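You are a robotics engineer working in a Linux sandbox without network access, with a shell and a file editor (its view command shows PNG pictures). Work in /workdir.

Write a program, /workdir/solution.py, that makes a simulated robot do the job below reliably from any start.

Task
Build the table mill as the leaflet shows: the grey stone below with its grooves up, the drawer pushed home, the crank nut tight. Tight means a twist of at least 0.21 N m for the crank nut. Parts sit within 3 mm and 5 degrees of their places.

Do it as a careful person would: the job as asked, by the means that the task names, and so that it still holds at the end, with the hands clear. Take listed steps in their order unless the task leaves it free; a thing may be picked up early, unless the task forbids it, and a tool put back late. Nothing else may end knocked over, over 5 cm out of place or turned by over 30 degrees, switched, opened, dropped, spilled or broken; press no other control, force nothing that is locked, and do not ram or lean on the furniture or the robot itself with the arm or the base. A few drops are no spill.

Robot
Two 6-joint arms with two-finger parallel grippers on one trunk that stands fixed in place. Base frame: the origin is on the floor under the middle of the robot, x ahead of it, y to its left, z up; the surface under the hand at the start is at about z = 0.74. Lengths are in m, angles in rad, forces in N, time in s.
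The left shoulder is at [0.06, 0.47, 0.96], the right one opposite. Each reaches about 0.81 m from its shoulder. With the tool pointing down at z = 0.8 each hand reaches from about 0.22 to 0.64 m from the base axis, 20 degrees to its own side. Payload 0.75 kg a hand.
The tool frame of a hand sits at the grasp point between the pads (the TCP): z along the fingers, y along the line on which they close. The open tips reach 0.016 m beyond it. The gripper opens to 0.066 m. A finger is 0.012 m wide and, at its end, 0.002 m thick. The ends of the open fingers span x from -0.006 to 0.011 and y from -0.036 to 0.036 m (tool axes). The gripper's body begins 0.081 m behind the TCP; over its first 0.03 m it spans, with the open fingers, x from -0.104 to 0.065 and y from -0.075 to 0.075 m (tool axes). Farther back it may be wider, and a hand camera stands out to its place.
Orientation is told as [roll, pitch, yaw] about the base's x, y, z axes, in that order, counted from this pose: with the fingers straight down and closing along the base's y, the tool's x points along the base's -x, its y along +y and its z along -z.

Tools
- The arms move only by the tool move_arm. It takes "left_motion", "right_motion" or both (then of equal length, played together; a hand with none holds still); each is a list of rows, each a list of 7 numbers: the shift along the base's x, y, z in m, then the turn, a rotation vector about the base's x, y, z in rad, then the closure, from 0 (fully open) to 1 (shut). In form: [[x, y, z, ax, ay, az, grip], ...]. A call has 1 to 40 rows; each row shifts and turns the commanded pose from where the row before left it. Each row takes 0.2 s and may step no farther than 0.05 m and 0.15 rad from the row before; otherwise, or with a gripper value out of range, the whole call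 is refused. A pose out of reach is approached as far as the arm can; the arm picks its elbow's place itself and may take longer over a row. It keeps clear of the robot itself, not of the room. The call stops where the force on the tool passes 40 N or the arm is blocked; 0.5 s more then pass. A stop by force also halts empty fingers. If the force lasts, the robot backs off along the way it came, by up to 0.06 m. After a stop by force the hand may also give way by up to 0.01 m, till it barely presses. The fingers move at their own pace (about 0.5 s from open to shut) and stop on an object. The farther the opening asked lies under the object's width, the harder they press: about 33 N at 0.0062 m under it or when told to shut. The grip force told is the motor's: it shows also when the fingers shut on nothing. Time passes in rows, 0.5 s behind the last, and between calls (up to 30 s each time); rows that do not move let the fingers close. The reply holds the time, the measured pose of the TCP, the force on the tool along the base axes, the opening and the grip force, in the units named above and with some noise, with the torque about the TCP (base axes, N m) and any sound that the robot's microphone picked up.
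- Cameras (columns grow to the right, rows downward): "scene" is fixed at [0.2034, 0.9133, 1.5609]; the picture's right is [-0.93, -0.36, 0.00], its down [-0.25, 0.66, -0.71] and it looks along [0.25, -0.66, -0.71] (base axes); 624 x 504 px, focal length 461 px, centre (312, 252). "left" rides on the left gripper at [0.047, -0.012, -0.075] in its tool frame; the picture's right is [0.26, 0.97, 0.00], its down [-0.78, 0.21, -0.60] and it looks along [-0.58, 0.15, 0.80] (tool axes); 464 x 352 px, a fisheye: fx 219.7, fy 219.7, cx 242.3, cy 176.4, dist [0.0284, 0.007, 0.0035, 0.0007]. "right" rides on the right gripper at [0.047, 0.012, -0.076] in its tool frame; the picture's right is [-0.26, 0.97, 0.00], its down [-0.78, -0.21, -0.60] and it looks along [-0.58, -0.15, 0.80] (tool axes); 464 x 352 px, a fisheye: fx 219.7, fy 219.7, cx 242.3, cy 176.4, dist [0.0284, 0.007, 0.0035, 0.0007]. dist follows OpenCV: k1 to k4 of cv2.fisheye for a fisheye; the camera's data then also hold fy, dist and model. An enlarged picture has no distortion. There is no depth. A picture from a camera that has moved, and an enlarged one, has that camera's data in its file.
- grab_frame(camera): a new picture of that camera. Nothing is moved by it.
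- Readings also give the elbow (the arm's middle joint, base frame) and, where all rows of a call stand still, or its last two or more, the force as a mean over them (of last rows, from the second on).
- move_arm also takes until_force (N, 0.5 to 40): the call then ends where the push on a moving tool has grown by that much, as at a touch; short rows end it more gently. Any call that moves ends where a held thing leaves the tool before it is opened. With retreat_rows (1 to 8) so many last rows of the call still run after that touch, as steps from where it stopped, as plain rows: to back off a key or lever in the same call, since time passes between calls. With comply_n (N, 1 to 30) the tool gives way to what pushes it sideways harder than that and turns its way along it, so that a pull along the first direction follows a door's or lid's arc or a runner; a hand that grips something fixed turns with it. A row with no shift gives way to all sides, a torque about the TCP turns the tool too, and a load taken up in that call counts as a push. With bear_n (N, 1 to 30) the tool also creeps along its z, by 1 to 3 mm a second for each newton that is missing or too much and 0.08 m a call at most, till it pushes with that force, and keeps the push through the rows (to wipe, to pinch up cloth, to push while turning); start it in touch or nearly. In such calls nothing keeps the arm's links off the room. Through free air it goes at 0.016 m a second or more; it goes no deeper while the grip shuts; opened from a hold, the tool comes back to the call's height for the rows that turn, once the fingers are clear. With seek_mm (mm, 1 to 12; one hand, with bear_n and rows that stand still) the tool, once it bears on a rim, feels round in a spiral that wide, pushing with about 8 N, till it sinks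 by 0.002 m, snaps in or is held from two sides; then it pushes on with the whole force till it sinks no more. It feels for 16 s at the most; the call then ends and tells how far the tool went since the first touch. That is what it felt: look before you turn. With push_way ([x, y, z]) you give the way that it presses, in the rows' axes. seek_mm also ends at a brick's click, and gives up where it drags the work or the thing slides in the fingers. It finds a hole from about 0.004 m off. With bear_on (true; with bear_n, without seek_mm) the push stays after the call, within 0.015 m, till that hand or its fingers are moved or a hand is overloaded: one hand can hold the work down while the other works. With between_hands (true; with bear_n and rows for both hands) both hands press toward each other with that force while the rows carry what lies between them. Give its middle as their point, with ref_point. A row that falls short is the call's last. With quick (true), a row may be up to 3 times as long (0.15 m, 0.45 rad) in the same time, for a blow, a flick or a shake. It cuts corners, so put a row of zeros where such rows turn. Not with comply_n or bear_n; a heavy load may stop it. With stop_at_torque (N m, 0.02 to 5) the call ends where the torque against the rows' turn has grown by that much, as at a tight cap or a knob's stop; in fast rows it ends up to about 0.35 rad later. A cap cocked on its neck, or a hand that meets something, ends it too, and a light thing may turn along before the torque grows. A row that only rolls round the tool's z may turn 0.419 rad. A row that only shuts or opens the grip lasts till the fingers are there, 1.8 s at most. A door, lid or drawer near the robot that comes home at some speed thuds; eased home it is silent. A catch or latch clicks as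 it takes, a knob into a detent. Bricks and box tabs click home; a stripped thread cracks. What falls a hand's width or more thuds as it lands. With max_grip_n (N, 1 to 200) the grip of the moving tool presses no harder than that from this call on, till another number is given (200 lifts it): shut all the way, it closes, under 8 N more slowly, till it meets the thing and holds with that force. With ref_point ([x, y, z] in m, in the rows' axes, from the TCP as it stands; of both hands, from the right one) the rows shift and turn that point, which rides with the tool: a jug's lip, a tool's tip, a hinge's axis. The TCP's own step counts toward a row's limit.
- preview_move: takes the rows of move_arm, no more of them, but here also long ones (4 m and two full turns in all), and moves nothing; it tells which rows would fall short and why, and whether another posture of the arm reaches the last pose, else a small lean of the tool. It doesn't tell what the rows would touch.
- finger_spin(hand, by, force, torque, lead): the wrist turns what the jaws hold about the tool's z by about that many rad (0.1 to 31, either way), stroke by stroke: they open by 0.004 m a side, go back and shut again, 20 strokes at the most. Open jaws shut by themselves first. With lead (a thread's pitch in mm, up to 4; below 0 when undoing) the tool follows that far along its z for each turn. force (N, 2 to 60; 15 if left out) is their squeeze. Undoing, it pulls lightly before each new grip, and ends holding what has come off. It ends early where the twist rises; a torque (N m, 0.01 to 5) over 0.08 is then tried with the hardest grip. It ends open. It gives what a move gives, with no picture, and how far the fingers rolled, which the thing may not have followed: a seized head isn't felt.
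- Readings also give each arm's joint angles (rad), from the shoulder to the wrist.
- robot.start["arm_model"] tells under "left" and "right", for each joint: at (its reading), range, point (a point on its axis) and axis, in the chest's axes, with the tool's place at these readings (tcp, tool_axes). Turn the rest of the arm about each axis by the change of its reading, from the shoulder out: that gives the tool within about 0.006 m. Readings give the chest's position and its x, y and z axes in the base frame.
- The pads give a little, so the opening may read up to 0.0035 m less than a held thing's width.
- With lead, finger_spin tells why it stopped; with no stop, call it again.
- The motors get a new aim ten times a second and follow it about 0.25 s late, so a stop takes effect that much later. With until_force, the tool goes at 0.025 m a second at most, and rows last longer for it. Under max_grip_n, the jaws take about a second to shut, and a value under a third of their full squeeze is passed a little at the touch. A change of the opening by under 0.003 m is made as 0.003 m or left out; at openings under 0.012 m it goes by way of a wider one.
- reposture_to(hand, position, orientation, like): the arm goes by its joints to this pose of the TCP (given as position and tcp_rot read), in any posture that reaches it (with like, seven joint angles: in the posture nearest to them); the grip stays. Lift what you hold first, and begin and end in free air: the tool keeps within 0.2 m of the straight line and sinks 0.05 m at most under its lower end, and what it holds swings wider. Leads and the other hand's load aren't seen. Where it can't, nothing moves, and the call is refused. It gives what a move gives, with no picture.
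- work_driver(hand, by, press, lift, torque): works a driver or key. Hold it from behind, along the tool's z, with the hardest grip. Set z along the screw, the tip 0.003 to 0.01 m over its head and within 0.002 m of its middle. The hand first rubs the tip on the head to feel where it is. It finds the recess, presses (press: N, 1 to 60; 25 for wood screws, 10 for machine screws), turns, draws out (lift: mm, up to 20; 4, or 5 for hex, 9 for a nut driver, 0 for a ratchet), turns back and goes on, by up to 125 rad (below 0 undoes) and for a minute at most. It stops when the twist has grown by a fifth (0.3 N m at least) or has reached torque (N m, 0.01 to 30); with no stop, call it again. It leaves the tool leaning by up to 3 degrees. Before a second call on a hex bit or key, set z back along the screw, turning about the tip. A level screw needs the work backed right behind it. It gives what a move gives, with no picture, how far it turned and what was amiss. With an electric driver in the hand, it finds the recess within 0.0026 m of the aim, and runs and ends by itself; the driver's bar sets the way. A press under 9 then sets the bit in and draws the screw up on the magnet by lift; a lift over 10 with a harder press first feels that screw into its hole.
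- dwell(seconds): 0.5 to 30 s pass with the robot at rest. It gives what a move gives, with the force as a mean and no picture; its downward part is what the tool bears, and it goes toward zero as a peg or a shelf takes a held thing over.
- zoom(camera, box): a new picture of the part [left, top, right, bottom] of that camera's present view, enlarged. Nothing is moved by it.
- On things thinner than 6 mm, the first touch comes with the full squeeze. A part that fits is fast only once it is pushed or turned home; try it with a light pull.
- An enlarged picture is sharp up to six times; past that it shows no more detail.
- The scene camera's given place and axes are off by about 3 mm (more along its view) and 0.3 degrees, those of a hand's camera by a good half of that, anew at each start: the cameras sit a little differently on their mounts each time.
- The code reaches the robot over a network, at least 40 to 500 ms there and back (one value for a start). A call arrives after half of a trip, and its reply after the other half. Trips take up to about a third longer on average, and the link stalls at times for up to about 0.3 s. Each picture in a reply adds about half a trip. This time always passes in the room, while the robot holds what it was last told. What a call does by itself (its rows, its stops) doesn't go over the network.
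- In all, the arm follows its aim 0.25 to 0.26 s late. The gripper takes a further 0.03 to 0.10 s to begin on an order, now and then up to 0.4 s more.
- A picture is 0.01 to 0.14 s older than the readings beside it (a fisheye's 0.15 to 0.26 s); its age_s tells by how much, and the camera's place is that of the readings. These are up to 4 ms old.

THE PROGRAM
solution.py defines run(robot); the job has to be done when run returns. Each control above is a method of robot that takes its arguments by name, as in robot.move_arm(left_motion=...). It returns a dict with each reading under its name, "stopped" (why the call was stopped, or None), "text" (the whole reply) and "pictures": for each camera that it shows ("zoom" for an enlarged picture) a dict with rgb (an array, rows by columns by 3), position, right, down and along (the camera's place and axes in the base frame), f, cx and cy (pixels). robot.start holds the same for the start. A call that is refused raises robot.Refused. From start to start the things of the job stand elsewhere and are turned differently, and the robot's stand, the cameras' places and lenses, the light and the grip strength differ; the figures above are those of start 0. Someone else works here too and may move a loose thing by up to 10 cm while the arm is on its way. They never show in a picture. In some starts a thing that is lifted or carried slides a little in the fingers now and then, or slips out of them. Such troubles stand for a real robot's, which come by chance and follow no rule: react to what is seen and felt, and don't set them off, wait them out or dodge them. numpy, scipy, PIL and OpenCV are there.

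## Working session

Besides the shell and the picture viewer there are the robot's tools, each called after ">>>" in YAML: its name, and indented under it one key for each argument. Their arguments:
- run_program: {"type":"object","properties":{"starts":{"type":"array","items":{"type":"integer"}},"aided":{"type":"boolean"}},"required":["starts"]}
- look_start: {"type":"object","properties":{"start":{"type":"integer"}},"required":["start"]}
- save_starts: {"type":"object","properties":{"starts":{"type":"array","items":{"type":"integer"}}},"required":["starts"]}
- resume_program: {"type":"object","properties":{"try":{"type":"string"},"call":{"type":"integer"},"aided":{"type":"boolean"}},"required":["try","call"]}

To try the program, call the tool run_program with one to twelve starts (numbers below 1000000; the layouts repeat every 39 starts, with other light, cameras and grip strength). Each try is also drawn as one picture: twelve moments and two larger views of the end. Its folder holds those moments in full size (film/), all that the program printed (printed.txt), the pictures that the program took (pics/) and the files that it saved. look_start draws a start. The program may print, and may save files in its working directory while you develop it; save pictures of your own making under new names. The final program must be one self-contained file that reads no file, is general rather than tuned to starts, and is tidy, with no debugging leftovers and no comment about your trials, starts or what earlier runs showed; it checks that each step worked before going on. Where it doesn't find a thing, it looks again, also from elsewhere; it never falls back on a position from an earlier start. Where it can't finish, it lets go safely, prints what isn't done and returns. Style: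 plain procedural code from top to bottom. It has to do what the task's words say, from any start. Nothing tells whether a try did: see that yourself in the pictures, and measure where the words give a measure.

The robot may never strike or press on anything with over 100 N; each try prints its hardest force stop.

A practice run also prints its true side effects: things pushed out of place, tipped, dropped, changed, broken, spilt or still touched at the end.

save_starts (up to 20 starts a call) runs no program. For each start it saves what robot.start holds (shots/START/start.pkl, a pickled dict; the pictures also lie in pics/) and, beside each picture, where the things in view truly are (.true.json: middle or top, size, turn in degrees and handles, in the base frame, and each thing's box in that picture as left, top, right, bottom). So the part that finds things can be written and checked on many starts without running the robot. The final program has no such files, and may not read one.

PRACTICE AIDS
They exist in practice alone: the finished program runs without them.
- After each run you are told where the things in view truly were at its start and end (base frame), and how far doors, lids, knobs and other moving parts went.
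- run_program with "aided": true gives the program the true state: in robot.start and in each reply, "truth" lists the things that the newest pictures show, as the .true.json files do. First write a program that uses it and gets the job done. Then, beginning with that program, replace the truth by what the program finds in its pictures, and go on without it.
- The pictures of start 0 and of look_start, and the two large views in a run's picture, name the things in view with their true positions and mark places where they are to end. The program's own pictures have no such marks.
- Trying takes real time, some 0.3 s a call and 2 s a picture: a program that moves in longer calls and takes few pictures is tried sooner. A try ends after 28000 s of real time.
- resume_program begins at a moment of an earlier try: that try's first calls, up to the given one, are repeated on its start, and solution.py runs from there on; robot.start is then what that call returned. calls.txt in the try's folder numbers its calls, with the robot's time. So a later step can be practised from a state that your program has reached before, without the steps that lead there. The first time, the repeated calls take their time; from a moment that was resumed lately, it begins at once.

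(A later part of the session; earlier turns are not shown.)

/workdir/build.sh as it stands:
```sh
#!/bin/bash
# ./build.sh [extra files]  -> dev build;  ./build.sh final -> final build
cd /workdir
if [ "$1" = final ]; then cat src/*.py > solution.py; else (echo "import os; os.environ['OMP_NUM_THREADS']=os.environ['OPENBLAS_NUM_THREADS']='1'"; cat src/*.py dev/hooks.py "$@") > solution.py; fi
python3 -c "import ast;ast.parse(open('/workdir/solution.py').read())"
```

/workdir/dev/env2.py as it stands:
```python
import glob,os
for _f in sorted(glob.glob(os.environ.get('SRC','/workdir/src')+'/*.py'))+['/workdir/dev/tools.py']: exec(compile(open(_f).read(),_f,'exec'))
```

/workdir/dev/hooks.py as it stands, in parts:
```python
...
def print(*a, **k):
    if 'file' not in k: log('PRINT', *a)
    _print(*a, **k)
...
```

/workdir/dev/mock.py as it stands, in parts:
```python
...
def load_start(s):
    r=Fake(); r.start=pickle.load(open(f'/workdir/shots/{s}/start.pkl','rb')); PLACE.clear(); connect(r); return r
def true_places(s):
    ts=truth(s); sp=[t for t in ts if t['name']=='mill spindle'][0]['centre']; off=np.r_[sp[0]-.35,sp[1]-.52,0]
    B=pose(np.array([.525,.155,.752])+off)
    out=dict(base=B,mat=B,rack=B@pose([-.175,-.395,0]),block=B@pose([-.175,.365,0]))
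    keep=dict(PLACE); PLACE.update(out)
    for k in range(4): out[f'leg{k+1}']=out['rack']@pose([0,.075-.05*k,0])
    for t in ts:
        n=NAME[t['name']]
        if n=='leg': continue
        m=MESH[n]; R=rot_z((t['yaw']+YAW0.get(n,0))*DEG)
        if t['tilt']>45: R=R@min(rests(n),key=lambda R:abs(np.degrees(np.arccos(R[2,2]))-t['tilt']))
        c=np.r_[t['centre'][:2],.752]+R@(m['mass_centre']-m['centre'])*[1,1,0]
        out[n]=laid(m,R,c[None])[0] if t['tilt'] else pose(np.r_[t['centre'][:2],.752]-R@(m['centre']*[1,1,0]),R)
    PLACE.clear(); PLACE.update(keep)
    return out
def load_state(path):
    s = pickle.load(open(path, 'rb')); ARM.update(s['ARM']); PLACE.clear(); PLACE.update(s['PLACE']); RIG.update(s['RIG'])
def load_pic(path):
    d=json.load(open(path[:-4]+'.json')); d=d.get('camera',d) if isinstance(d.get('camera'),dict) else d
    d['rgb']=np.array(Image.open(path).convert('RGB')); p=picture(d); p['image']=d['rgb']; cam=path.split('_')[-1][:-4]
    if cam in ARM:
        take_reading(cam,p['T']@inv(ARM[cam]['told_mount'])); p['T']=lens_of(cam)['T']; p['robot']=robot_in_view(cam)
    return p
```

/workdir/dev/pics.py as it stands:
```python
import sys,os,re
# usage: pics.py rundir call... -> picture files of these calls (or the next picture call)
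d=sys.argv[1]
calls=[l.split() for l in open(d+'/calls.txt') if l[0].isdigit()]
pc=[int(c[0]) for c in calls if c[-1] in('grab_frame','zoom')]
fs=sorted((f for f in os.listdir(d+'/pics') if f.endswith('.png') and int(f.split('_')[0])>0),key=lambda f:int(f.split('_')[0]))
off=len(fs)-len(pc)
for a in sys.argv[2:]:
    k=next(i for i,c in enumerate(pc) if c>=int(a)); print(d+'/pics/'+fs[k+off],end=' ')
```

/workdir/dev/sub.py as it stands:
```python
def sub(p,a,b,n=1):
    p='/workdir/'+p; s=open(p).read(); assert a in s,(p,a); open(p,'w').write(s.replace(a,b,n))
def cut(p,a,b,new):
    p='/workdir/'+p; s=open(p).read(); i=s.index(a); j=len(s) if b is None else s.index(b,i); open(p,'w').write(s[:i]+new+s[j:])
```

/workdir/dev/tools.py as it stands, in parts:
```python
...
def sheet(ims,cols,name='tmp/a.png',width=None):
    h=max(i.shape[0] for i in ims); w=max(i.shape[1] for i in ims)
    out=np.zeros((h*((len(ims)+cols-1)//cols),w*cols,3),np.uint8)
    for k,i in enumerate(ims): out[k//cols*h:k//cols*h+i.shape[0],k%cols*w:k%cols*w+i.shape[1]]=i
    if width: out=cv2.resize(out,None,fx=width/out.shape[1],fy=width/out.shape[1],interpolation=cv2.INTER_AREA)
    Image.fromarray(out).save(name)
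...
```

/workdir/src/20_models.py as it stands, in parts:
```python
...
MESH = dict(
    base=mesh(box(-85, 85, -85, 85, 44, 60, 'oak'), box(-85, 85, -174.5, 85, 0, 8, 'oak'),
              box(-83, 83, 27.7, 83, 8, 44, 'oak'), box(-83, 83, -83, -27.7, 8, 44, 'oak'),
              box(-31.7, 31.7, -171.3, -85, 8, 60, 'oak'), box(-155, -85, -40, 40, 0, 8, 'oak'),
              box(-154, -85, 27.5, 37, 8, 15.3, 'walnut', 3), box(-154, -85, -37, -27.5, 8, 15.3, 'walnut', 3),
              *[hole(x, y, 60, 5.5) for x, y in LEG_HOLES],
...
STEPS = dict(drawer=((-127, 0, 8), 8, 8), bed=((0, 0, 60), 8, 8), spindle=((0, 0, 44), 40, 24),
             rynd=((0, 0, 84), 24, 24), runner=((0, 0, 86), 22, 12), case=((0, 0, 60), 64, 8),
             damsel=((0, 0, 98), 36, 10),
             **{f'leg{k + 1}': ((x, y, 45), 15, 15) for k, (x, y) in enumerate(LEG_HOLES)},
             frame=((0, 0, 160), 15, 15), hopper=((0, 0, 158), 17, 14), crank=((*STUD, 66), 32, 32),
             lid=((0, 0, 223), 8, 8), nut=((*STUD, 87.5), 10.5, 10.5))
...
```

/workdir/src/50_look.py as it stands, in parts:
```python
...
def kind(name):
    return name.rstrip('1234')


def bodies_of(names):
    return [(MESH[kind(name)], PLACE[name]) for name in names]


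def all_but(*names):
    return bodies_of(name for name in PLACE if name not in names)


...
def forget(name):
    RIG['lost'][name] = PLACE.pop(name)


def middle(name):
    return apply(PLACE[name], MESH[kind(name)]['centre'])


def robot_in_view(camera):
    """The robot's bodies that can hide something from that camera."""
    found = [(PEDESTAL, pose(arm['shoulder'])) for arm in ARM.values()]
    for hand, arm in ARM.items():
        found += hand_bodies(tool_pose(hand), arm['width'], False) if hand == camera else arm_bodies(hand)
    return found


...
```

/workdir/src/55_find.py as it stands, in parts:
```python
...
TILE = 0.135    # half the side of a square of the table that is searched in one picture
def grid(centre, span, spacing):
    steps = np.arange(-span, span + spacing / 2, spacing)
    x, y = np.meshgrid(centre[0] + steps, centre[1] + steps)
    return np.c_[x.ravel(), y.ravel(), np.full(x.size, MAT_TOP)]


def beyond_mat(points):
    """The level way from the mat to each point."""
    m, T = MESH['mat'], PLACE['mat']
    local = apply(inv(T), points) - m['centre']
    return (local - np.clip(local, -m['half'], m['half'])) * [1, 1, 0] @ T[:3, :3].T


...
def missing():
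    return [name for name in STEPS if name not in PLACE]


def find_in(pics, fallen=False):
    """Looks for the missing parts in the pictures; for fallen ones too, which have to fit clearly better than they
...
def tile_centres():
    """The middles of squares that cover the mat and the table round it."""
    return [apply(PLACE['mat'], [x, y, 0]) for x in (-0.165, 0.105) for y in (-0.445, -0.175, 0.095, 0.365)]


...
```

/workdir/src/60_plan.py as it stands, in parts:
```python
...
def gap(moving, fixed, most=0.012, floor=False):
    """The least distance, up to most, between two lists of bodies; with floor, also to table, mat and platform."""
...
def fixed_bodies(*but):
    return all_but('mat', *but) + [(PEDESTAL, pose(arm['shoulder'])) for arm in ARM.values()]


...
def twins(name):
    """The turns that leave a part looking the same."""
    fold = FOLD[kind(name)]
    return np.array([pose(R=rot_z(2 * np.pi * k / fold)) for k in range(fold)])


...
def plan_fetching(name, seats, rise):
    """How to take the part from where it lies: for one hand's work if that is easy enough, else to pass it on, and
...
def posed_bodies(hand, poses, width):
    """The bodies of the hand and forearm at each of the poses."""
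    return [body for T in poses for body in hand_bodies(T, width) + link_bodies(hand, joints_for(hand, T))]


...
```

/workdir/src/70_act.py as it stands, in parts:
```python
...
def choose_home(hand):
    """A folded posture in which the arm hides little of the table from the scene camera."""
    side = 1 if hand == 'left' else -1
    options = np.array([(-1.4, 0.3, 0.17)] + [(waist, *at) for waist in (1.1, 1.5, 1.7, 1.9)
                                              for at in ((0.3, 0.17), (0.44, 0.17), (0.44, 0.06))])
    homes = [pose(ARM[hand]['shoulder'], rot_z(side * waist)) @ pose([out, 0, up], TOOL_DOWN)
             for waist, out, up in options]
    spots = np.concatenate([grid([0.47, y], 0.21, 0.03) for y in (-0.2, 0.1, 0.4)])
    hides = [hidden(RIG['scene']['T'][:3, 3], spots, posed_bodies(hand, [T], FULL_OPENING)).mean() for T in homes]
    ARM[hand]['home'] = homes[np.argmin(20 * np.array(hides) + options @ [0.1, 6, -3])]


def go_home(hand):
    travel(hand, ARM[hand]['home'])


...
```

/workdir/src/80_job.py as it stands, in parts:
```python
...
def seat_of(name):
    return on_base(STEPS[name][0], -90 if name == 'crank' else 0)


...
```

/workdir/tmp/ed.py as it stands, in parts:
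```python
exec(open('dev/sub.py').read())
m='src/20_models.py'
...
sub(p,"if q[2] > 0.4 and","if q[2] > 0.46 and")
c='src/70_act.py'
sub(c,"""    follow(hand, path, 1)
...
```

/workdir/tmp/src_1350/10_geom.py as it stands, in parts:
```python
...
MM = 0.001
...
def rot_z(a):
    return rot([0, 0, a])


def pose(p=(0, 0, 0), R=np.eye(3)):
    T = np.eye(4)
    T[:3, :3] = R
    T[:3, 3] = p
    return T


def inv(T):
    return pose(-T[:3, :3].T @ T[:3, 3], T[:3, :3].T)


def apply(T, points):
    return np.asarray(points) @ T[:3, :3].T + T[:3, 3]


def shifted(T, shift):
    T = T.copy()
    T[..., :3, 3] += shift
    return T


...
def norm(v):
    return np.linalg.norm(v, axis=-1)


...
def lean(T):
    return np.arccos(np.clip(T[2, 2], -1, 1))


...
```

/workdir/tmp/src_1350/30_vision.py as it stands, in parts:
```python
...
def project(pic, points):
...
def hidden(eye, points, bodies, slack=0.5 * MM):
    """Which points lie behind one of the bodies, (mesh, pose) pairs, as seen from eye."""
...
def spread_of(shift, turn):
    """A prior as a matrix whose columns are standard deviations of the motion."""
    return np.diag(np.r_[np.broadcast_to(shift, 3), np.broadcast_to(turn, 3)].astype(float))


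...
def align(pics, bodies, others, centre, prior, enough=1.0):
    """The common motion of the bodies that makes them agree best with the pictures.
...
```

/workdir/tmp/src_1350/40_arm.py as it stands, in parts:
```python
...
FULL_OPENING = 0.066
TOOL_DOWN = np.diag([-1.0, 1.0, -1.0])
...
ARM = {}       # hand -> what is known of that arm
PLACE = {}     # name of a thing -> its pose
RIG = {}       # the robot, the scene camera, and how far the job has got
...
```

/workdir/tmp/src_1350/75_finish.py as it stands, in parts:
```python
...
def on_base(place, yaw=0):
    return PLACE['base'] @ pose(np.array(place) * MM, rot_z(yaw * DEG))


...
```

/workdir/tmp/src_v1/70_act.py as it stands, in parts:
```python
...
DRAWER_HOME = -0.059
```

View /workdir/tmp/a.png

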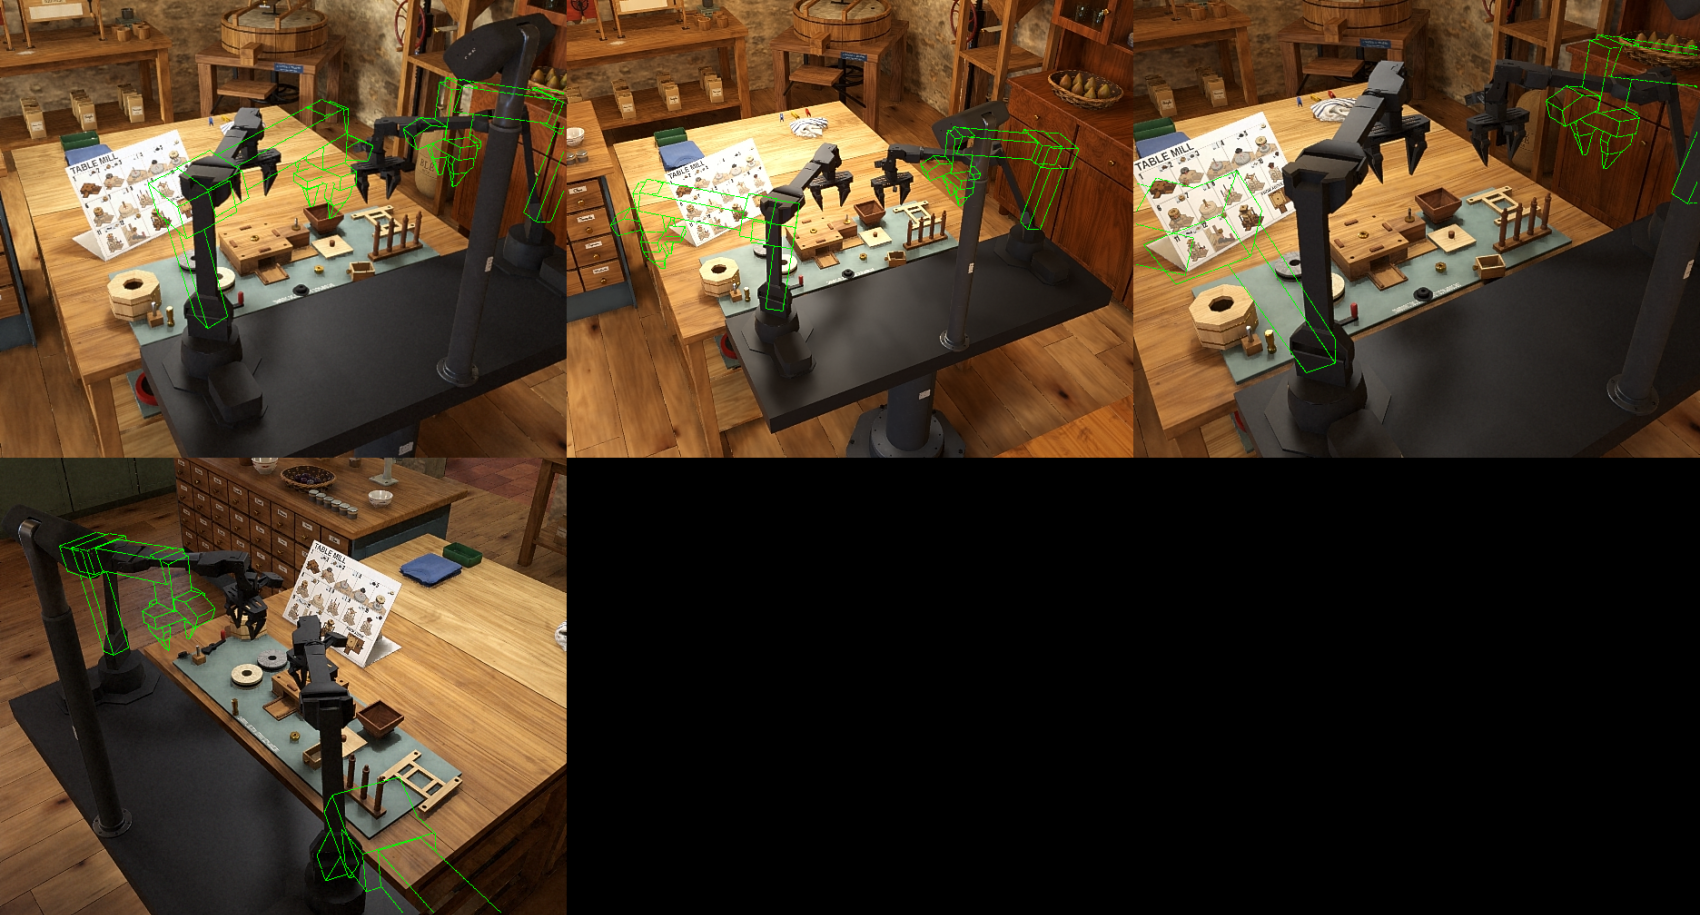

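```bash
cd /workdir && export OMP_NUM_THREADS=1 OPENBLAS_NUM_THREADS=1 && cat > tmp/h3.py <<'EOF'
exec(open('/workdir/dev/mock.py').read())
ims=[]
for s in (139,100):
    r=load_start(s); p=RIG['scene']; im=cv2.resize(r.start['pictures']['scene']['rgb'],None,fx=1.4,fy=1.4).copy()
    im=np.clip(255*(im/255)**0.6,0,255).astype(np.uint8)
    for y,col in ((-0.9,(0,255,0)),(-1.1,(0,255,255)),(-1.3,(255,255,0)),(-1.5,(255,0,255))):
        u=((project(p,np.array([[x,y,0] for x in np.arange(-0.8,1.3,0.02)]))+.5)*1.4).astype(int)
        for a in u: cv2.circle(im,tuple(map(int,a)),1,col,-1)
    ims.append(im)
sheet(ims,2)
EOF
python3 tmp/h3.py
```

```text
(no output)
```

View /workdir/tmp/a.png

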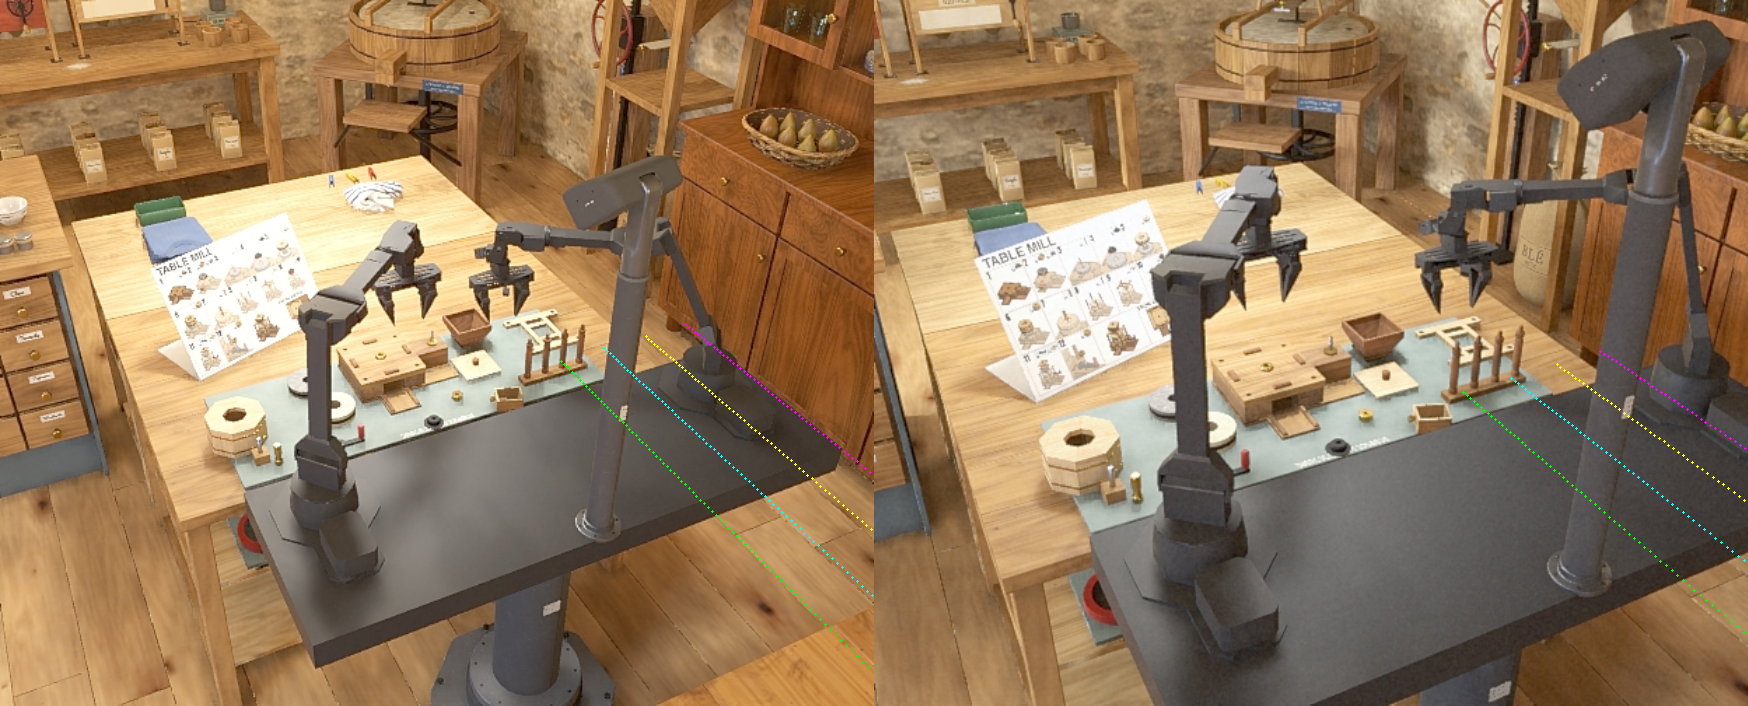

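```bash
cd /workdir && export OMP_NUM_THREADS=1 OPENBLAS_NUM_THREADS=1 && cat > tmp/e1.py <<'EOF'
exec(open('dev/sub.py').read())
cut('src/70_act.py', "    options = np.array([(-1.4", "def go_home", '''    options = np.array([(-1.4, 0.3)] + [(waist, out) for waist in (1.1, 1.5, 1.7, 1.9) for out in (0.3, 0.44)])
    homes = [pose(ARM[hand]['shoulder'], rot_z(side * waist)) @ pose([out, 0, 0.17], TOOL_DOWN)
             for waist, out in options]
    spots = np.concatenate([grid([0.47, y], 0.21, 0.03) for y in (-0.2, 0.1, 0.4)])
    hides = [hidden(RIG['scene']['T'][:3, 3], spots, posed_bodies(hand, [T], FULL_OPENING)).mean() for T in homes]
    ARM[hand]['home'] = homes[np.argmin(20 * np.array(hides) + options @ [0.1, 6])]


''')
sub('src/70_act.py','"""A folded posture in which','"""A posture in which')
EOF
python3 tmp/e1.py; cat tmp/t2.py | head -40; cat > tmp/mc.py <<'EOF'
exec(open('/workdir/dev/mock.py').read())
rng=np.random.default_rng(int(sys.argv[1])); t0=time.time()
names=[n for n in STEPS if kind(n) not in('leg','spindle')]
while time.time()-t0<float(sys.argv[2]):
    s=rng.integers(39); load_start(s); PLACE.update(true_places(s))
    for h in ARM: choose_home(h)
    name=names[rng.integers(len(names))]; order=list(STEPS)
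    k=order.index(name)
    for n in order[:k]: PLACE[n]=seat_of(n) if n!='drawer' else on_base(DRAWER_HOME)
    RIG['mounted']=order[:k]
    if lean(PLACE[name])>0.05: continue
    m=MESH[name]; T0=PLACE[name]
    for _ in range(50):
        T=shifted(T0,rot_z(rng.uniform(0,7))[:,0]*rng.uniform(0.03,0.1))
        if norm(beyond_mat(apply(T,m['mass_centre'])[None]))[0]==0 and 0.012<gap([(m,T)],fixed_bodies(name),0.1)<0.04: break
    else: continue
    PLACE[name]=T; t=time.time()
    c,p=plan_fetching(name,seat_of(name)@twins(name),STEPS[name][1]*MM+0.02)
    print(s,name,round(c,1),T[:2,3].round(3),'gap',round(gap([(m,T)],fixed_bodies(name),0.1)*1e3),round(time.time()-t),flush=True)
EOF
(python3 tmp/mc.py 1 420 > tmp/mc1.txt & python3 tmp/mc.py 2 420 > tmp/mc2.txt; wait); cat tmp/mc1.txt tmp/mc2.txt | wc -l; cat tmp/mc1.txt tmp/mc2.txt | awk '$3>13 || $3=="inf"'
```

```text
exec(open('dev/mock.py').read())
def tl(T): return round(np.degrees(np.arccos(-T[2,2])))
only=[a for a in sys.argv[1:] if not a.isdigit()]
for s in [int(a) for a in sys.argv[1:] if a.isdigit()]:
    load_start(s); PLACE.update(true_places(s)); out=[]
    for name,(_,rise,_) in STEPS.items():
        if name not in PLACE: continue
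        seat=seat_of(name); seats=seat@twins(name); t=time.time(); rise=rise*MM+.02
        if not only or kind(name) in only:
            cost,tk=plan_fetching(name,seats,rise); txt=f'{name}:{cost:.1f}'
            if tk:
                h=tk['hand']; txt+=f" {h[0]}{tl(PLACE[name]@tk['G'])}"; hold=inv(tk['G']),tk['width']
                c,p=plan_setting(h,name,seats,rise,hold)
                if c>12:
                    c,p=plan_passing(h,name,finishing(name,seats,rise),hold)
                    if p and 'taking' in p: txt+=f" >H{tl(seat@p['taking']['G'])}"
                    elif p: txt+=f" >S{(p['seat'][:2,3]*1e3).round().astype(int)}"
            out.append(txt+(f' ({time.time()-t:.0f}s)' if time.time()-t>4 else ''))
        PLACE[name]=seat if name!='drawer' else seat@pose([.069,0,0])
    if not only or 'strokes' in only:
        t=time.time()
        try:
            r=plan_strokes(); out.append(f"strokes {r[0][0]} tilt {tl(r[1])} az {np.degrees(heading(r[1][:3,2])):.0f} camz {r[1][2,0]:.2f} ({time.time()-t:.0f}s)")
        except Setback as e: out.append(str(e))
    print(s,' | '.join(out),flush=True)
711
4 crank 19.9 [0.318 0.181] gap 33 5
4 crank 19.9 [0.343 0.212] gap 29 6
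```

```bash
cd /workdir && for r in runs/046_start*; do echo $r; grep "OFF.*free" $r/log.txt | awk '{sub(/.*OFF /,""); a[$1]=$0} END{for(k in a) print a[k]}' | sort | awk '{printf "%s %s %s %s | ", $1,$2,$3,$4}'; echo; done; ls runs/046_start46 | head -20
```

```text
runs/046_start41
bed [0.3 -0.5 -0.4 | case [-0.6 -0.1 0.2 | crank [0.7 -0.7 0.3 | damsel [0.2 -0.8 0.2 | drawer [-5.2 -0.8 -0.1 | frame [-0.1 0 0.1 | hopper [0.4 -0.8 0.1 | leg1 [-0.1 -0.5 0.2 | leg2 [0.2 0.1 0.4 | leg3 [-0.7 0.8 0 | leg4 [0.2 0.4 0.1 | lid [0.9 -0.2 0.1 | nut [-0.1 -0.4 -6.8 | runner [0.1 -0.4 -0.5 | rynd [-0.9 -0.9 0.1 | spindle [1.4 0.2 0 | 
runs/046_start44
bed [0.2 -0.6 -0.5 | case [-0.7 0.9 0 | crank [-0.6 0.8 0.7 | damsel [1.2 -1.2 0.1 | drawer [1.4 -0.7 -0.2 | frame [0.8 0.4 0.2 | hopper [1 -0.5 0.4 | leg1 [0.4 0.7 0.2 | leg2 [0.6 0 0.3 | leg3 [0.1 1.1 0.3 | leg4 [-0.8 -0.5 0.3 | lid [0.9 1 0.7 | nut [-0.1 0.4 -7 | runner [0.1 -1.4 -0.7 | rynd [0.2 1.2 0.2 | spindle [0.9 1.6 0.4 | 
runs/046_start45
drawer [0.9 0.6 0 | 
runs/046_start46
bed [-0.5 -0.4 -0.7 | case [-0.7 -0.4 0.1 | crank [0.5 0.2 0.4 | damsel [0.7 -1.1 0.2 | drawer [0.9 0.6 -0.1 | frame [-0.1 0.6 0 | hopper [-0.5 -0.6 0.4 | leg1 [0.4 0.6 0.3 | leg2 [0.5 0.4 0.3 | leg3 [-0.6 -0.1 0.1 | leg4 [-0.3 0 0 | lid [1.2 0.7 0.5 | nut [0.2 -0.3 -6.9 | runner [0.3 0.6 -0.5 | rynd [1.1 -0.4 0.1 | spindle [0.1 -0.5 0.1 | 
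runs/046_start52
bed [-0.9 0.5 -0.6 | case [-0.4 0.7 0.2 | crank [0.5 0 0.4 | damsel [0.1 -1.4 0.2 | drawer [1.1 0.1 0 | frame [-0.5 0.1 0.2 | hopper [0.1 0.3 0.2 | leg1 [0.2 -0.3 0.5 | leg2 [0.6 -0.1 0.5 | leg3 [-0.5 0.7 0.1 | leg4 [-0.6 0.2 0.4 | lid [-0.2 -0.2 0.5 | nut [-0.2 -0.2 -7 | runner [-1 0.1 -0.5 | rynd [-0.6 -2 0.2 | spindle [0.7 -0.4 -0.1 | 
runs/046_start54
bed [-1.1 0.6 -0.6 | case [-0.4 0.5 0.1 | crank [-0.3 -0.2 0.4 | damsel [0.3 -1.5 0.3 | drawer [-2.7 -0.6 0 | frame [0.7 0.1 0.3 | hopper [-0.4 -0.6 0.7 | leg1 [0.4 0.3 0.3 | leg2 [0 0.4 0.3 | leg3 [0.4 0.2 0.3 | leg4 [0.2 -0.2 0.4 | lid [0.6 -0.4 0.6 | nut [0 0.4 -7 | runner [0.3 -2.4 -0.6 | rynd [-1.9 0.1 0.2 | spindle [0.1 -0.4 0.3 | 
runs/046_start55
drawer [-2.6 -0.5 0.2 | 
runs/046_start56
bed [-0.3 -0.1 -0.6 | case [-0.5 0.3 0.1 | crank [-0.1 -0.9 0.3 | damsel [-0.8 1.1 0.3 | drawer [-0.3 -0.4 0.1 | frame [-0.4 0.2 0.3 | hopper [0.8 -0.6 0.8 | leg1 [0.6 -0.2 0.3 | leg2 [0.5 0.7 0.3 | leg3 [0.5 0 0.3 | leg4 [0.2 0.3 0.4 | lid [0.2 -0.5 0.8 | nut [-0.2 -0.5 -6.8 | runner [-0.7 -0.3 -0.6 | rynd [-1 0.2 0.3 | spindle [0.6 -0.5 0.3 | 
runs/046_start57
bed [-0.7 0.2 -0.5 | case [-0.4 0.3 0.1 | crank [-0.5 0.1 0.6 | damsel [-0.8 0.3 0.4 | drawer [0.4 -0.3 -0.1 | frame [-0.5 -1 0.2 | hopper [0.3 -0.3 0.4 | leg1 [0.7 0.3 0.4 | leg2 [-0.1 0.7 0.5 | leg3 [-0.8 0.9 0.3 | leg4 [-0.2 0.2 0.4 | lid [-0.4 -1.4 0.5 | nut [0.3 0 -6.7 | runner [-0.4 0.3 -0.5 | rynd [-1.5 -1.4 0.3 | spindle [-0.7 0.3 0.3 | 
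runs/046_start59
bed [-0.8 -0.3 -0.7 | case [-0.7 0.5 0.1 | crank [-0.5 -0.4 0.5 | damsel [-0.6 -1.1 0.3 | drawer [-5.6 0.5 0 | frame [-0.1 -0.4 0.2 | hopper [0.5 0.3 0.3 | leg1 [0.8 -0.3 0.2 | leg2 [0.5 0.2 0.2 | leg3 [-0.6 0.9 0.2 | leg4 [0.1 -0.2 0.3 | lid [-0.6 -0.5 0.3 | nut [-0.3 -0.5 -7 | runner [-0.4 -0.1 -0.6 | rynd [-0.4 -0.1 0.2 | spindle [0.2 0 0.2 | 
calls.txt
dbg
film
film.png
joints.txt
log.txt
pics
printed.txt
solution.py
```

```bash
cd /workdir && awk '/> mount lid/{f=1} f{print; n++} /> mount nut/{if(f)exit}' runs/046_start46/log.txt | cut -c1-170 | tail -42
```

```text
[1186 1686 267]   slide (3) left left -0.1 [-0.3 -0.2 0.1 17.2 6.6 0.8] [-3.9 7.1 4.1]
[1186 1686 267]   settle (0) left [-0.3 -0.2 0.1 17.2 6.6 0.8]
[1187 1687 267]   set_opening (1) left 0.0 -> 16.7
[1192 1694 267]   slide (5) left left -0.8 [0.1 -0.4 -0.8 -22.7 -15.7 -0.1] [9.7 -13.6 -4.3]
[1193 1694 267]   calibrate left True score 0.69/188 [0.2 0.1 0.2 -0.2 0.9 -0.6] r [0.1 0.1 0.2 -0.8 0.7 -0.4]
[1193 1694 267]   measure lid True score 0.75 l:0.75/300 moved [-0.6 1.1 0.5 -6.9 -0.2 -0.5]
[1193 1694 267]  > set_down left 0.008 0.008 0
[1194 1701 268]   travel (1) left [0.1 -0.7 -1.5 -1.8 -3.6 -0.9]
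[1196 1706 268]   calibrate left True score 0.71/116 [-0.2 0.3 -0.4 -0.8 -2.2 -1.4] r [-0.1 0.3 -0.3 -0.9 -2 -1.4]
[1197 1706 268]   calibrate right True score 0.69/561 [-1.6 1 0.4 -1.1 -1.3 -0.4] r [-1.5 1 0.4 -1.1 -1.2 -0.4]
[1197 1706 268]   measure lid True score 0.67 l:0.66/300 r:0.68/212 moved [-0.3 0.3 0.4 3.5 8.5 5]
[1197 1706 268]   OFF lid [0.8 1.1 40.2 2.7 8] yaw 0.2 left
[1198 1708 268]   settle (1) left [-0.3 -1.2 -0.9 -2 -4.3 -8.3]
[1200 1711 268]   slide (2) left left 0.1 [0.8 1.1 -0.2 -0.1 1.7 -12.7] [-1.2 1.6 1.3]
[1201 1711 268]   calibrate left True score 0.75/178 [0 0 0.1 -0.6 0.8 -3.1] r [-0.1 0.1 -0.2 -1.2 -0.6 -4]
[1202 1711 268]   calibrate right True score 0.67/632 [-0.3 0.1 0 -0.9 -0.5 0.4] r [-1.6 0.9 0.3 -1.8 -1.5 0.1]
[1202 1711 268]   measure lid True score 0.71 l:0.67/300 r:0.77/225 moved [0.1 -0.1 -0.1 -1.3 -1.9 -2.2]
[1202 1711 268]   OFF lid [0.3 -1.4 19.9 -1.9 -2.8] yaw 0.4 left
[1202 1711 268]   settle (0) left [-0.3 1.4 -2.9 1.9 2.8 -7.4]
[1204 1714 268]   slide (2) left left 0.8 [2.4 2 -0.6 3.9 3.2 1.1] [1.5 -2.4 3]
[1205 1715 268]   settle (1) left [-0.4 -0.7 0.5 3.7 3.3 -2.3]
[1207 1718 268]   slide (2) left left -0.1 [-1.2 -1.1 0.2 6.4 7.2 -8.2] [2.3 -1.2 5.2]
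[1208 1718 269]   calibrate left True score 0.66/163 [-1.9 0 -0.1 0.3 -6.1 -1.6] r [-1.9 0 -0.2 -0.5 -6.3 -4]
[1209 1718 269]   calibrate right True score 0.62/678 [0.1 0.2 -0.2 -0.5 -1.2 1.2] r [-1.3 1 0 -2 -2.5 1.2]
[1209 1718 270]   measure lid True score 0.62 l:0.65/300 r:0.58/190 moved [0.1 0.2 -0.1 7.4 7.2 -4.7]
[1209 1718 270]   OFF lid [0.4 1.2 0.4 0.9 -7.8] yaw 0.1 left
[1210 1721 270]   settle (1) left [0.3 -1.1 0.5 0 5.8 -4.5]
[1212 1723 270]   settle (2) left [0.2 -0.9 0.4 -2.9 2.5 -2.8]
[1213 1723 270]   calibrate left True score 0.68/166 [-0.5 0.4 -0.3 -0.8 -4.1 0.1] r [-2 0.4 -0.4 -1.1 -9 -3.1]
[1214 1723 270]   calibrate right True score 0.60/692 [0 0.3 0.2 -1.2 -0.5 1] r [-1.2 1.2 0.2 -3 -2.7 2]
[1214 1723 271]   measure lid True score 0.62 l:0.65/300 r:0.57/190 moved [0 -0.1 0 -2.1 -1.7 -0.8]
[1214 1723 271]   OFF lid [0.4 1.2 0.5 0.5 -7.8] yaw 0.1 left
[1215 1726 271]   relax (1) left [-6.9 4 0.7]
[1216 1728 271]   set_opening (1) left 27.7 -> 27.6
[1219 1732 271]   slide (3) left left -1.9 [-0.4 -0.3 -2 -17.7 -30.4 9.8] [0.1 -0.6 -4.6]
[1221 1735 271]   slide (2) left left -0.1 [0.2 0.1 0 -13.9 -28.3 8.8] [2 -0.4 -3.7]
[1222 1735 271]   calibrate left True score 0.69/126 [-0.9 0.1 0.3 -0.3 -2.3 -1.4] r [-1.8 0.3 0.1 -0.8 -6.6 -2.9]
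[1223 1735 271]   calibrate right True score 0.63/696 [-0.2 0.3 0 -0.2 -0.5 0.5] r [-1.3 1.4 0.2 -2.9 -2.8 2.3]
[1223 1735 271]   measure lid True score 0.69 l:0.63/280 r:0.77/210 moved [1.5 -0.3 0.5 -1 6 -10.5]
[1223 1735 271]   OFF lid [1.2 0.7 0.5 -1 -1.5] yaw -0.5 free
[1224 1735 271]  check_base 0.64/650 [0.1 -0.1 1.2]
[1225 1735 272] > mount nut
```

```bash
cd /workdir && export OMP_NUM_THREADS=1 OPENBLAS_NUM_THREADS=1 && cat > tmp/f1.py <<'EOF'
exec(open('/workdir/dev/mock.py').read())
np.set_printoptions(precision=1)
for run in sorted(glob.glob('runs/04[06]_start*')+glob.glob('runs/037_start*')):
    if 'is built' not in open(run+'/printed.txt').read(): continue
    load_state(run+'/dbg/state_end.pkl' if os.path.exists(run+'/dbg/state_end.pkl') else max(glob.glob(run+'/dbg/state_*.pkl'),key=lambda f:int(f.split('_')[-1][:-4])))
    f=sorted(glob.glob(run+'/pics/*_zoom.png'),key=lambda f:int(f.split('/')[-1].split('_')[0]))[-1]
    p=load_pic(f); print(run,f.split('/')[-1],norm(p['T'][:3,3]-RIG['scene']['T'][:3,3]).round(3),RIG['scene']['T'][:3,3],end=' ')
    # zoom's axes relative to the told camera
    p['T']=RIG['scene']['T']; p['robot']=robot_in_view('scene')
    low=['base','case']
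    fit=align([p],bodies_of(low),all_but(*low),PLACE['base'][:3,3],spread_of([2*MM,2*MM,0],[0,0,.01]),0)
    B=fit['motion']@PLACE['base']; print('base',B[:2,3]*1e3,fit['count'],end=' ')
    for n in ('frame','hopper','lid','crank','drawer'):
        fit=align([p],bodies_of([n]),all_but(n),middle(n),spread_of([2*MM,2*MM,0],[0,0,.02]),0)
        o=(inv(B)@fit['motion']@PLACE[n])[:2,3]-np.array(STEPS[n][0][:2] if n!='drawer' else DRAWER_HOME[:2])*MM
        print(n,o*1e3,f"{fit['score']:.2f}/{fit['count']}",end=' ')
    print()
EOF
python3 tmp/f1.py
```

```text
runs/037_start0 1464_zoom.png 0.008 [0.2 0.9 1.6] base [518.  152.9] 700 frame [-0.   0.3] 0.67/682 hopper [0.5 0.1] 0.73/351 lid [ 0.3 -0.4] 0.80/269 crank [-2.2 -2.3] 0.23/51 drawer [-1.1  0.4] 0.62/90 
runs/037_start100 1632_zoom.png 0.009 [-0.9  0.8  1.8] base [525.  159.9] 700 frame [0.4 1.1] 0.70/447 hopper [0.2 1.1] 0.63/261 lid [-0.9  0.7] 0.74/97 crank [-0.4  1. ] 0.63/197 drawer [-0.   1.2] 0.62/128 
runs/037_start14 1654_zoom.png 0.007 [-0.3 -0.4  2. ] base [521.5 158.5] 700 frame [-0.3 -0.2] 0.61/682 hopper [ 0.3 -0.1] 0.58/295 lid [-0.5 -0.6] 0.54/220 crank [ 0.  -1.3] 0.15/249 drawer [ 0.7 -1. ] 0.66/111 
runs/037_start26 2001_zoom.png 0.008 [ 0.3 -0.6  1.8] base [578.4 108.1] 700 frame [0.8 0.9] 0.63/686 hopper [0.7 1.3] 0.69/244 lid [-0.1  0.2] 0.79/235 crank [ 2.2 -0.6] 0.23/241 drawer [-0.5 -0.8] 0.60/64 
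runs/037_start3 1476_zoom.png 0.017 [ 0.1 -0.8  2. ] base [526.7 141.7] 700 frame [ 0.3 -0.4] 0.62/677 hopper [ 0.1 -0. ] 0.79/248 lid [ 0.  -0.6] 0.75/217 crank [0.5 0.6] 0.32/241 drawer [ 0.3 -0. ] 0.56/68 
runs/037_start8 1875_zoom.png 0.006 [0.  1.2 1.8] base [530.7 102.8] 700 frame [0.4 0.5] 0.74/653 hopper [0.9 1.4] 0.65/344 lid [0.6 1.5] 0.80/262 crank [-0.2 -0.2] 0.25/81 drawer [0.  1.6] 0.64/71 
runs/040_start40 1531_zoom.png 0.01 [-0.4 -1.1  2.1] base [532.6 153.3] 700 frame [ 0.7 -0. ] 0.74/525 hopper [ 0.  -0.5] 0.68/340 lid [ 0.5 -0. ] 0.81/276 crank [ 0.5 -0.8] 0.61/191 drawer [ 0.6 -0. ] 0.65/83 
runs/040_start49 1699_zoom.png 0.004 [-0.3  0.6  2. ] base [528.7 150.1] 700 frame [ 0.1 -0.3] 0.80/614 hopper [0.7 0.2] 0.74/190 lid [-0.6  1.9] 0.73/314 crank [-0.1 -0.8] 0.56/147 drawer [0.9 1.3] 0.68/88 
runs/040_start50 2362_zoom.png 0.002 [-0.1 -0.7  2.1] base [566.4  17.6] 694 frame [0.4 0.3] 0.81/344 hopper [1. 0.] 0.00/0 lid [-0.7 -0. ] 0.00/0 crank [ 0.6 -0.3] 0.61/399 drawer [ 0.3 -1.4] 0.00/0 
runs/046_start41 1415_zoom.png 0.006 [-0.5  0.7  1.8] base [519.8 146.5] 469 frame [ 0.  -0.2] 0.79/136 hopper [ 1.  -1.1] 0.66/135 lid [ 1.1 -0.6] 0.88/280 crank [ 0.4 -0.6] 0.60/168 drawer [ 0.7 -1.6] 0.00/0 
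runs/046_start44 1702_zoom.png 0.008 [-0.   1.   1.9] base [523.7 154.6] 700 frame [ 0.8 -0.6] 0.79/565 hopper [ 0.5 -0.9] 0.67/288 lid [0.7 0.6] 0.83/298 crank [-0.4  1.5] 0.58/113 drawer [ 0.1 -1.2] 0.65/59 
runs/046_start46 1633_zoom.png 0.007 [-0.1  0.8  2.1] base [526.5 146.7] 700 frame [ 0.2 -0.3] 0.79/572 hopper [ 0.7 -0.2] 0.72/302 lid [1.8 0.8] 0.80/317 crank [1.  0.2] 0.62/122 drawer [ 0.2 -0.2] 0.69/60 
runs/046_start52 1563_zoom.png 0.009 [ 0.2 -0.6  1.7] base [531.6 158.5] 700 frame [-0.4  0.3] 0.81/544 hopper [ 0.2 -0.6] 0.70/288 lid [-0.1 -0.2] 0.80/290 crank [ 0.6 -0.1] 0.58/197 drawer [ 0.5 -0.1] 0.63/56 
runs/046_start54 1659_zoom.png 0.001 [0.2 1.  1.5] base [523.6 153. ] 700 frame [ 0.9 -0.5] 0.73/531 hopper [-0.4 -0.6] 0.74/304 lid [ 0.7 -0.6] 0.89/273 crank [0.1 0.7] 0.52/53 drawer [ 0.2 -1.1] 0.64/59 
runs/046_start56 1584_zoom.png 0.008 [0.3 1.  1.5] base [529.8 152.6] 700 frame [-0.2 -0.6] 0.78/533 hopper [ 0.5 -1.2] 0.66/247 lid [ 0.2 -1. ] 0.82/272 crank [-0. -0.] 0.60/27 drawer [ 0.1 -1.3] 0.61/59 
runs/046_start57 1722_zoom.png 0.005 [0.2 1.3 1.7] base [521.7 149.3] 700 frame [-0.5 -1. ] 0.77/519 hopper [ 0.3 -0.7] 0.70/278 lid [-0.4 -1.4] 0.82/266 crank [-0.4  0.3] 0.54/22 drawer [ 0.1 -1.4] 0.58/58 
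runs/046_start59 1522_zoom.png 0.004 [0.2 0.9 1.6] base [521.4 156.8] 700 frame [ 0.  -0.2] 0.75/550 hopper [0.  0.4] 0.73/297 lid [-0.6 -0.5] 0.82/285 crank [0.2 0.5] 0.55/49 drawer [-0.  -1.8] 0.58/58 
```

```bash
cd /workdir && export OMP_NUM_THREADS=1 OPENBLAS_NUM_THREADS=1 && ./build.sh && awk 'length>120 {print FILENAME": "FNR}' src/*.py; cat > tmp/s1.py <<'EOF'
exec(open('/workdir/dev/mock.py').read())
import subprocess
def picfile(run, call): return subprocess.check_output(['python3','dev/pics.py',run,str(call)]).decode().split()[0]
run='runs/046_start45'
load_state(run+'/dbg/state_72.pkl'); forget('bed'); forget('nut')
pics=[]
for c,centre in zip(range(86,94),tile_centres()):
    p=load_pic(picfile(run,c)); p['T']=RIG['scene']['T']; p['areas']=[(centre,TILE)]; pics.append(p)
f=find_in(pics,True); print([(round(a,2),n,round(lean(T),1)) for a,T,n in f if a>.3], lean(PLACE['bed']), missing())
EOF
python3 tmp/s1.py; rm -rf runs/00* runs/01* runs/02*; du -sh runs
```

```text
[(np.float64(0.55), 'bed', np.float64(0.0)), (np.float64(0.47), 'bed', np.float64(3.1)), (np.float64(0.53), 'nut', np.float64(0.0)), (np.float64(0.53), 'nut', np.float64(0.0)), (np.float64(0.52), 'nut', np.float64(0.0)), (np.float64(0.52), 'nut', np.float64(0.0))] 0.0032346549884392705 []
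7.7G	runs
```

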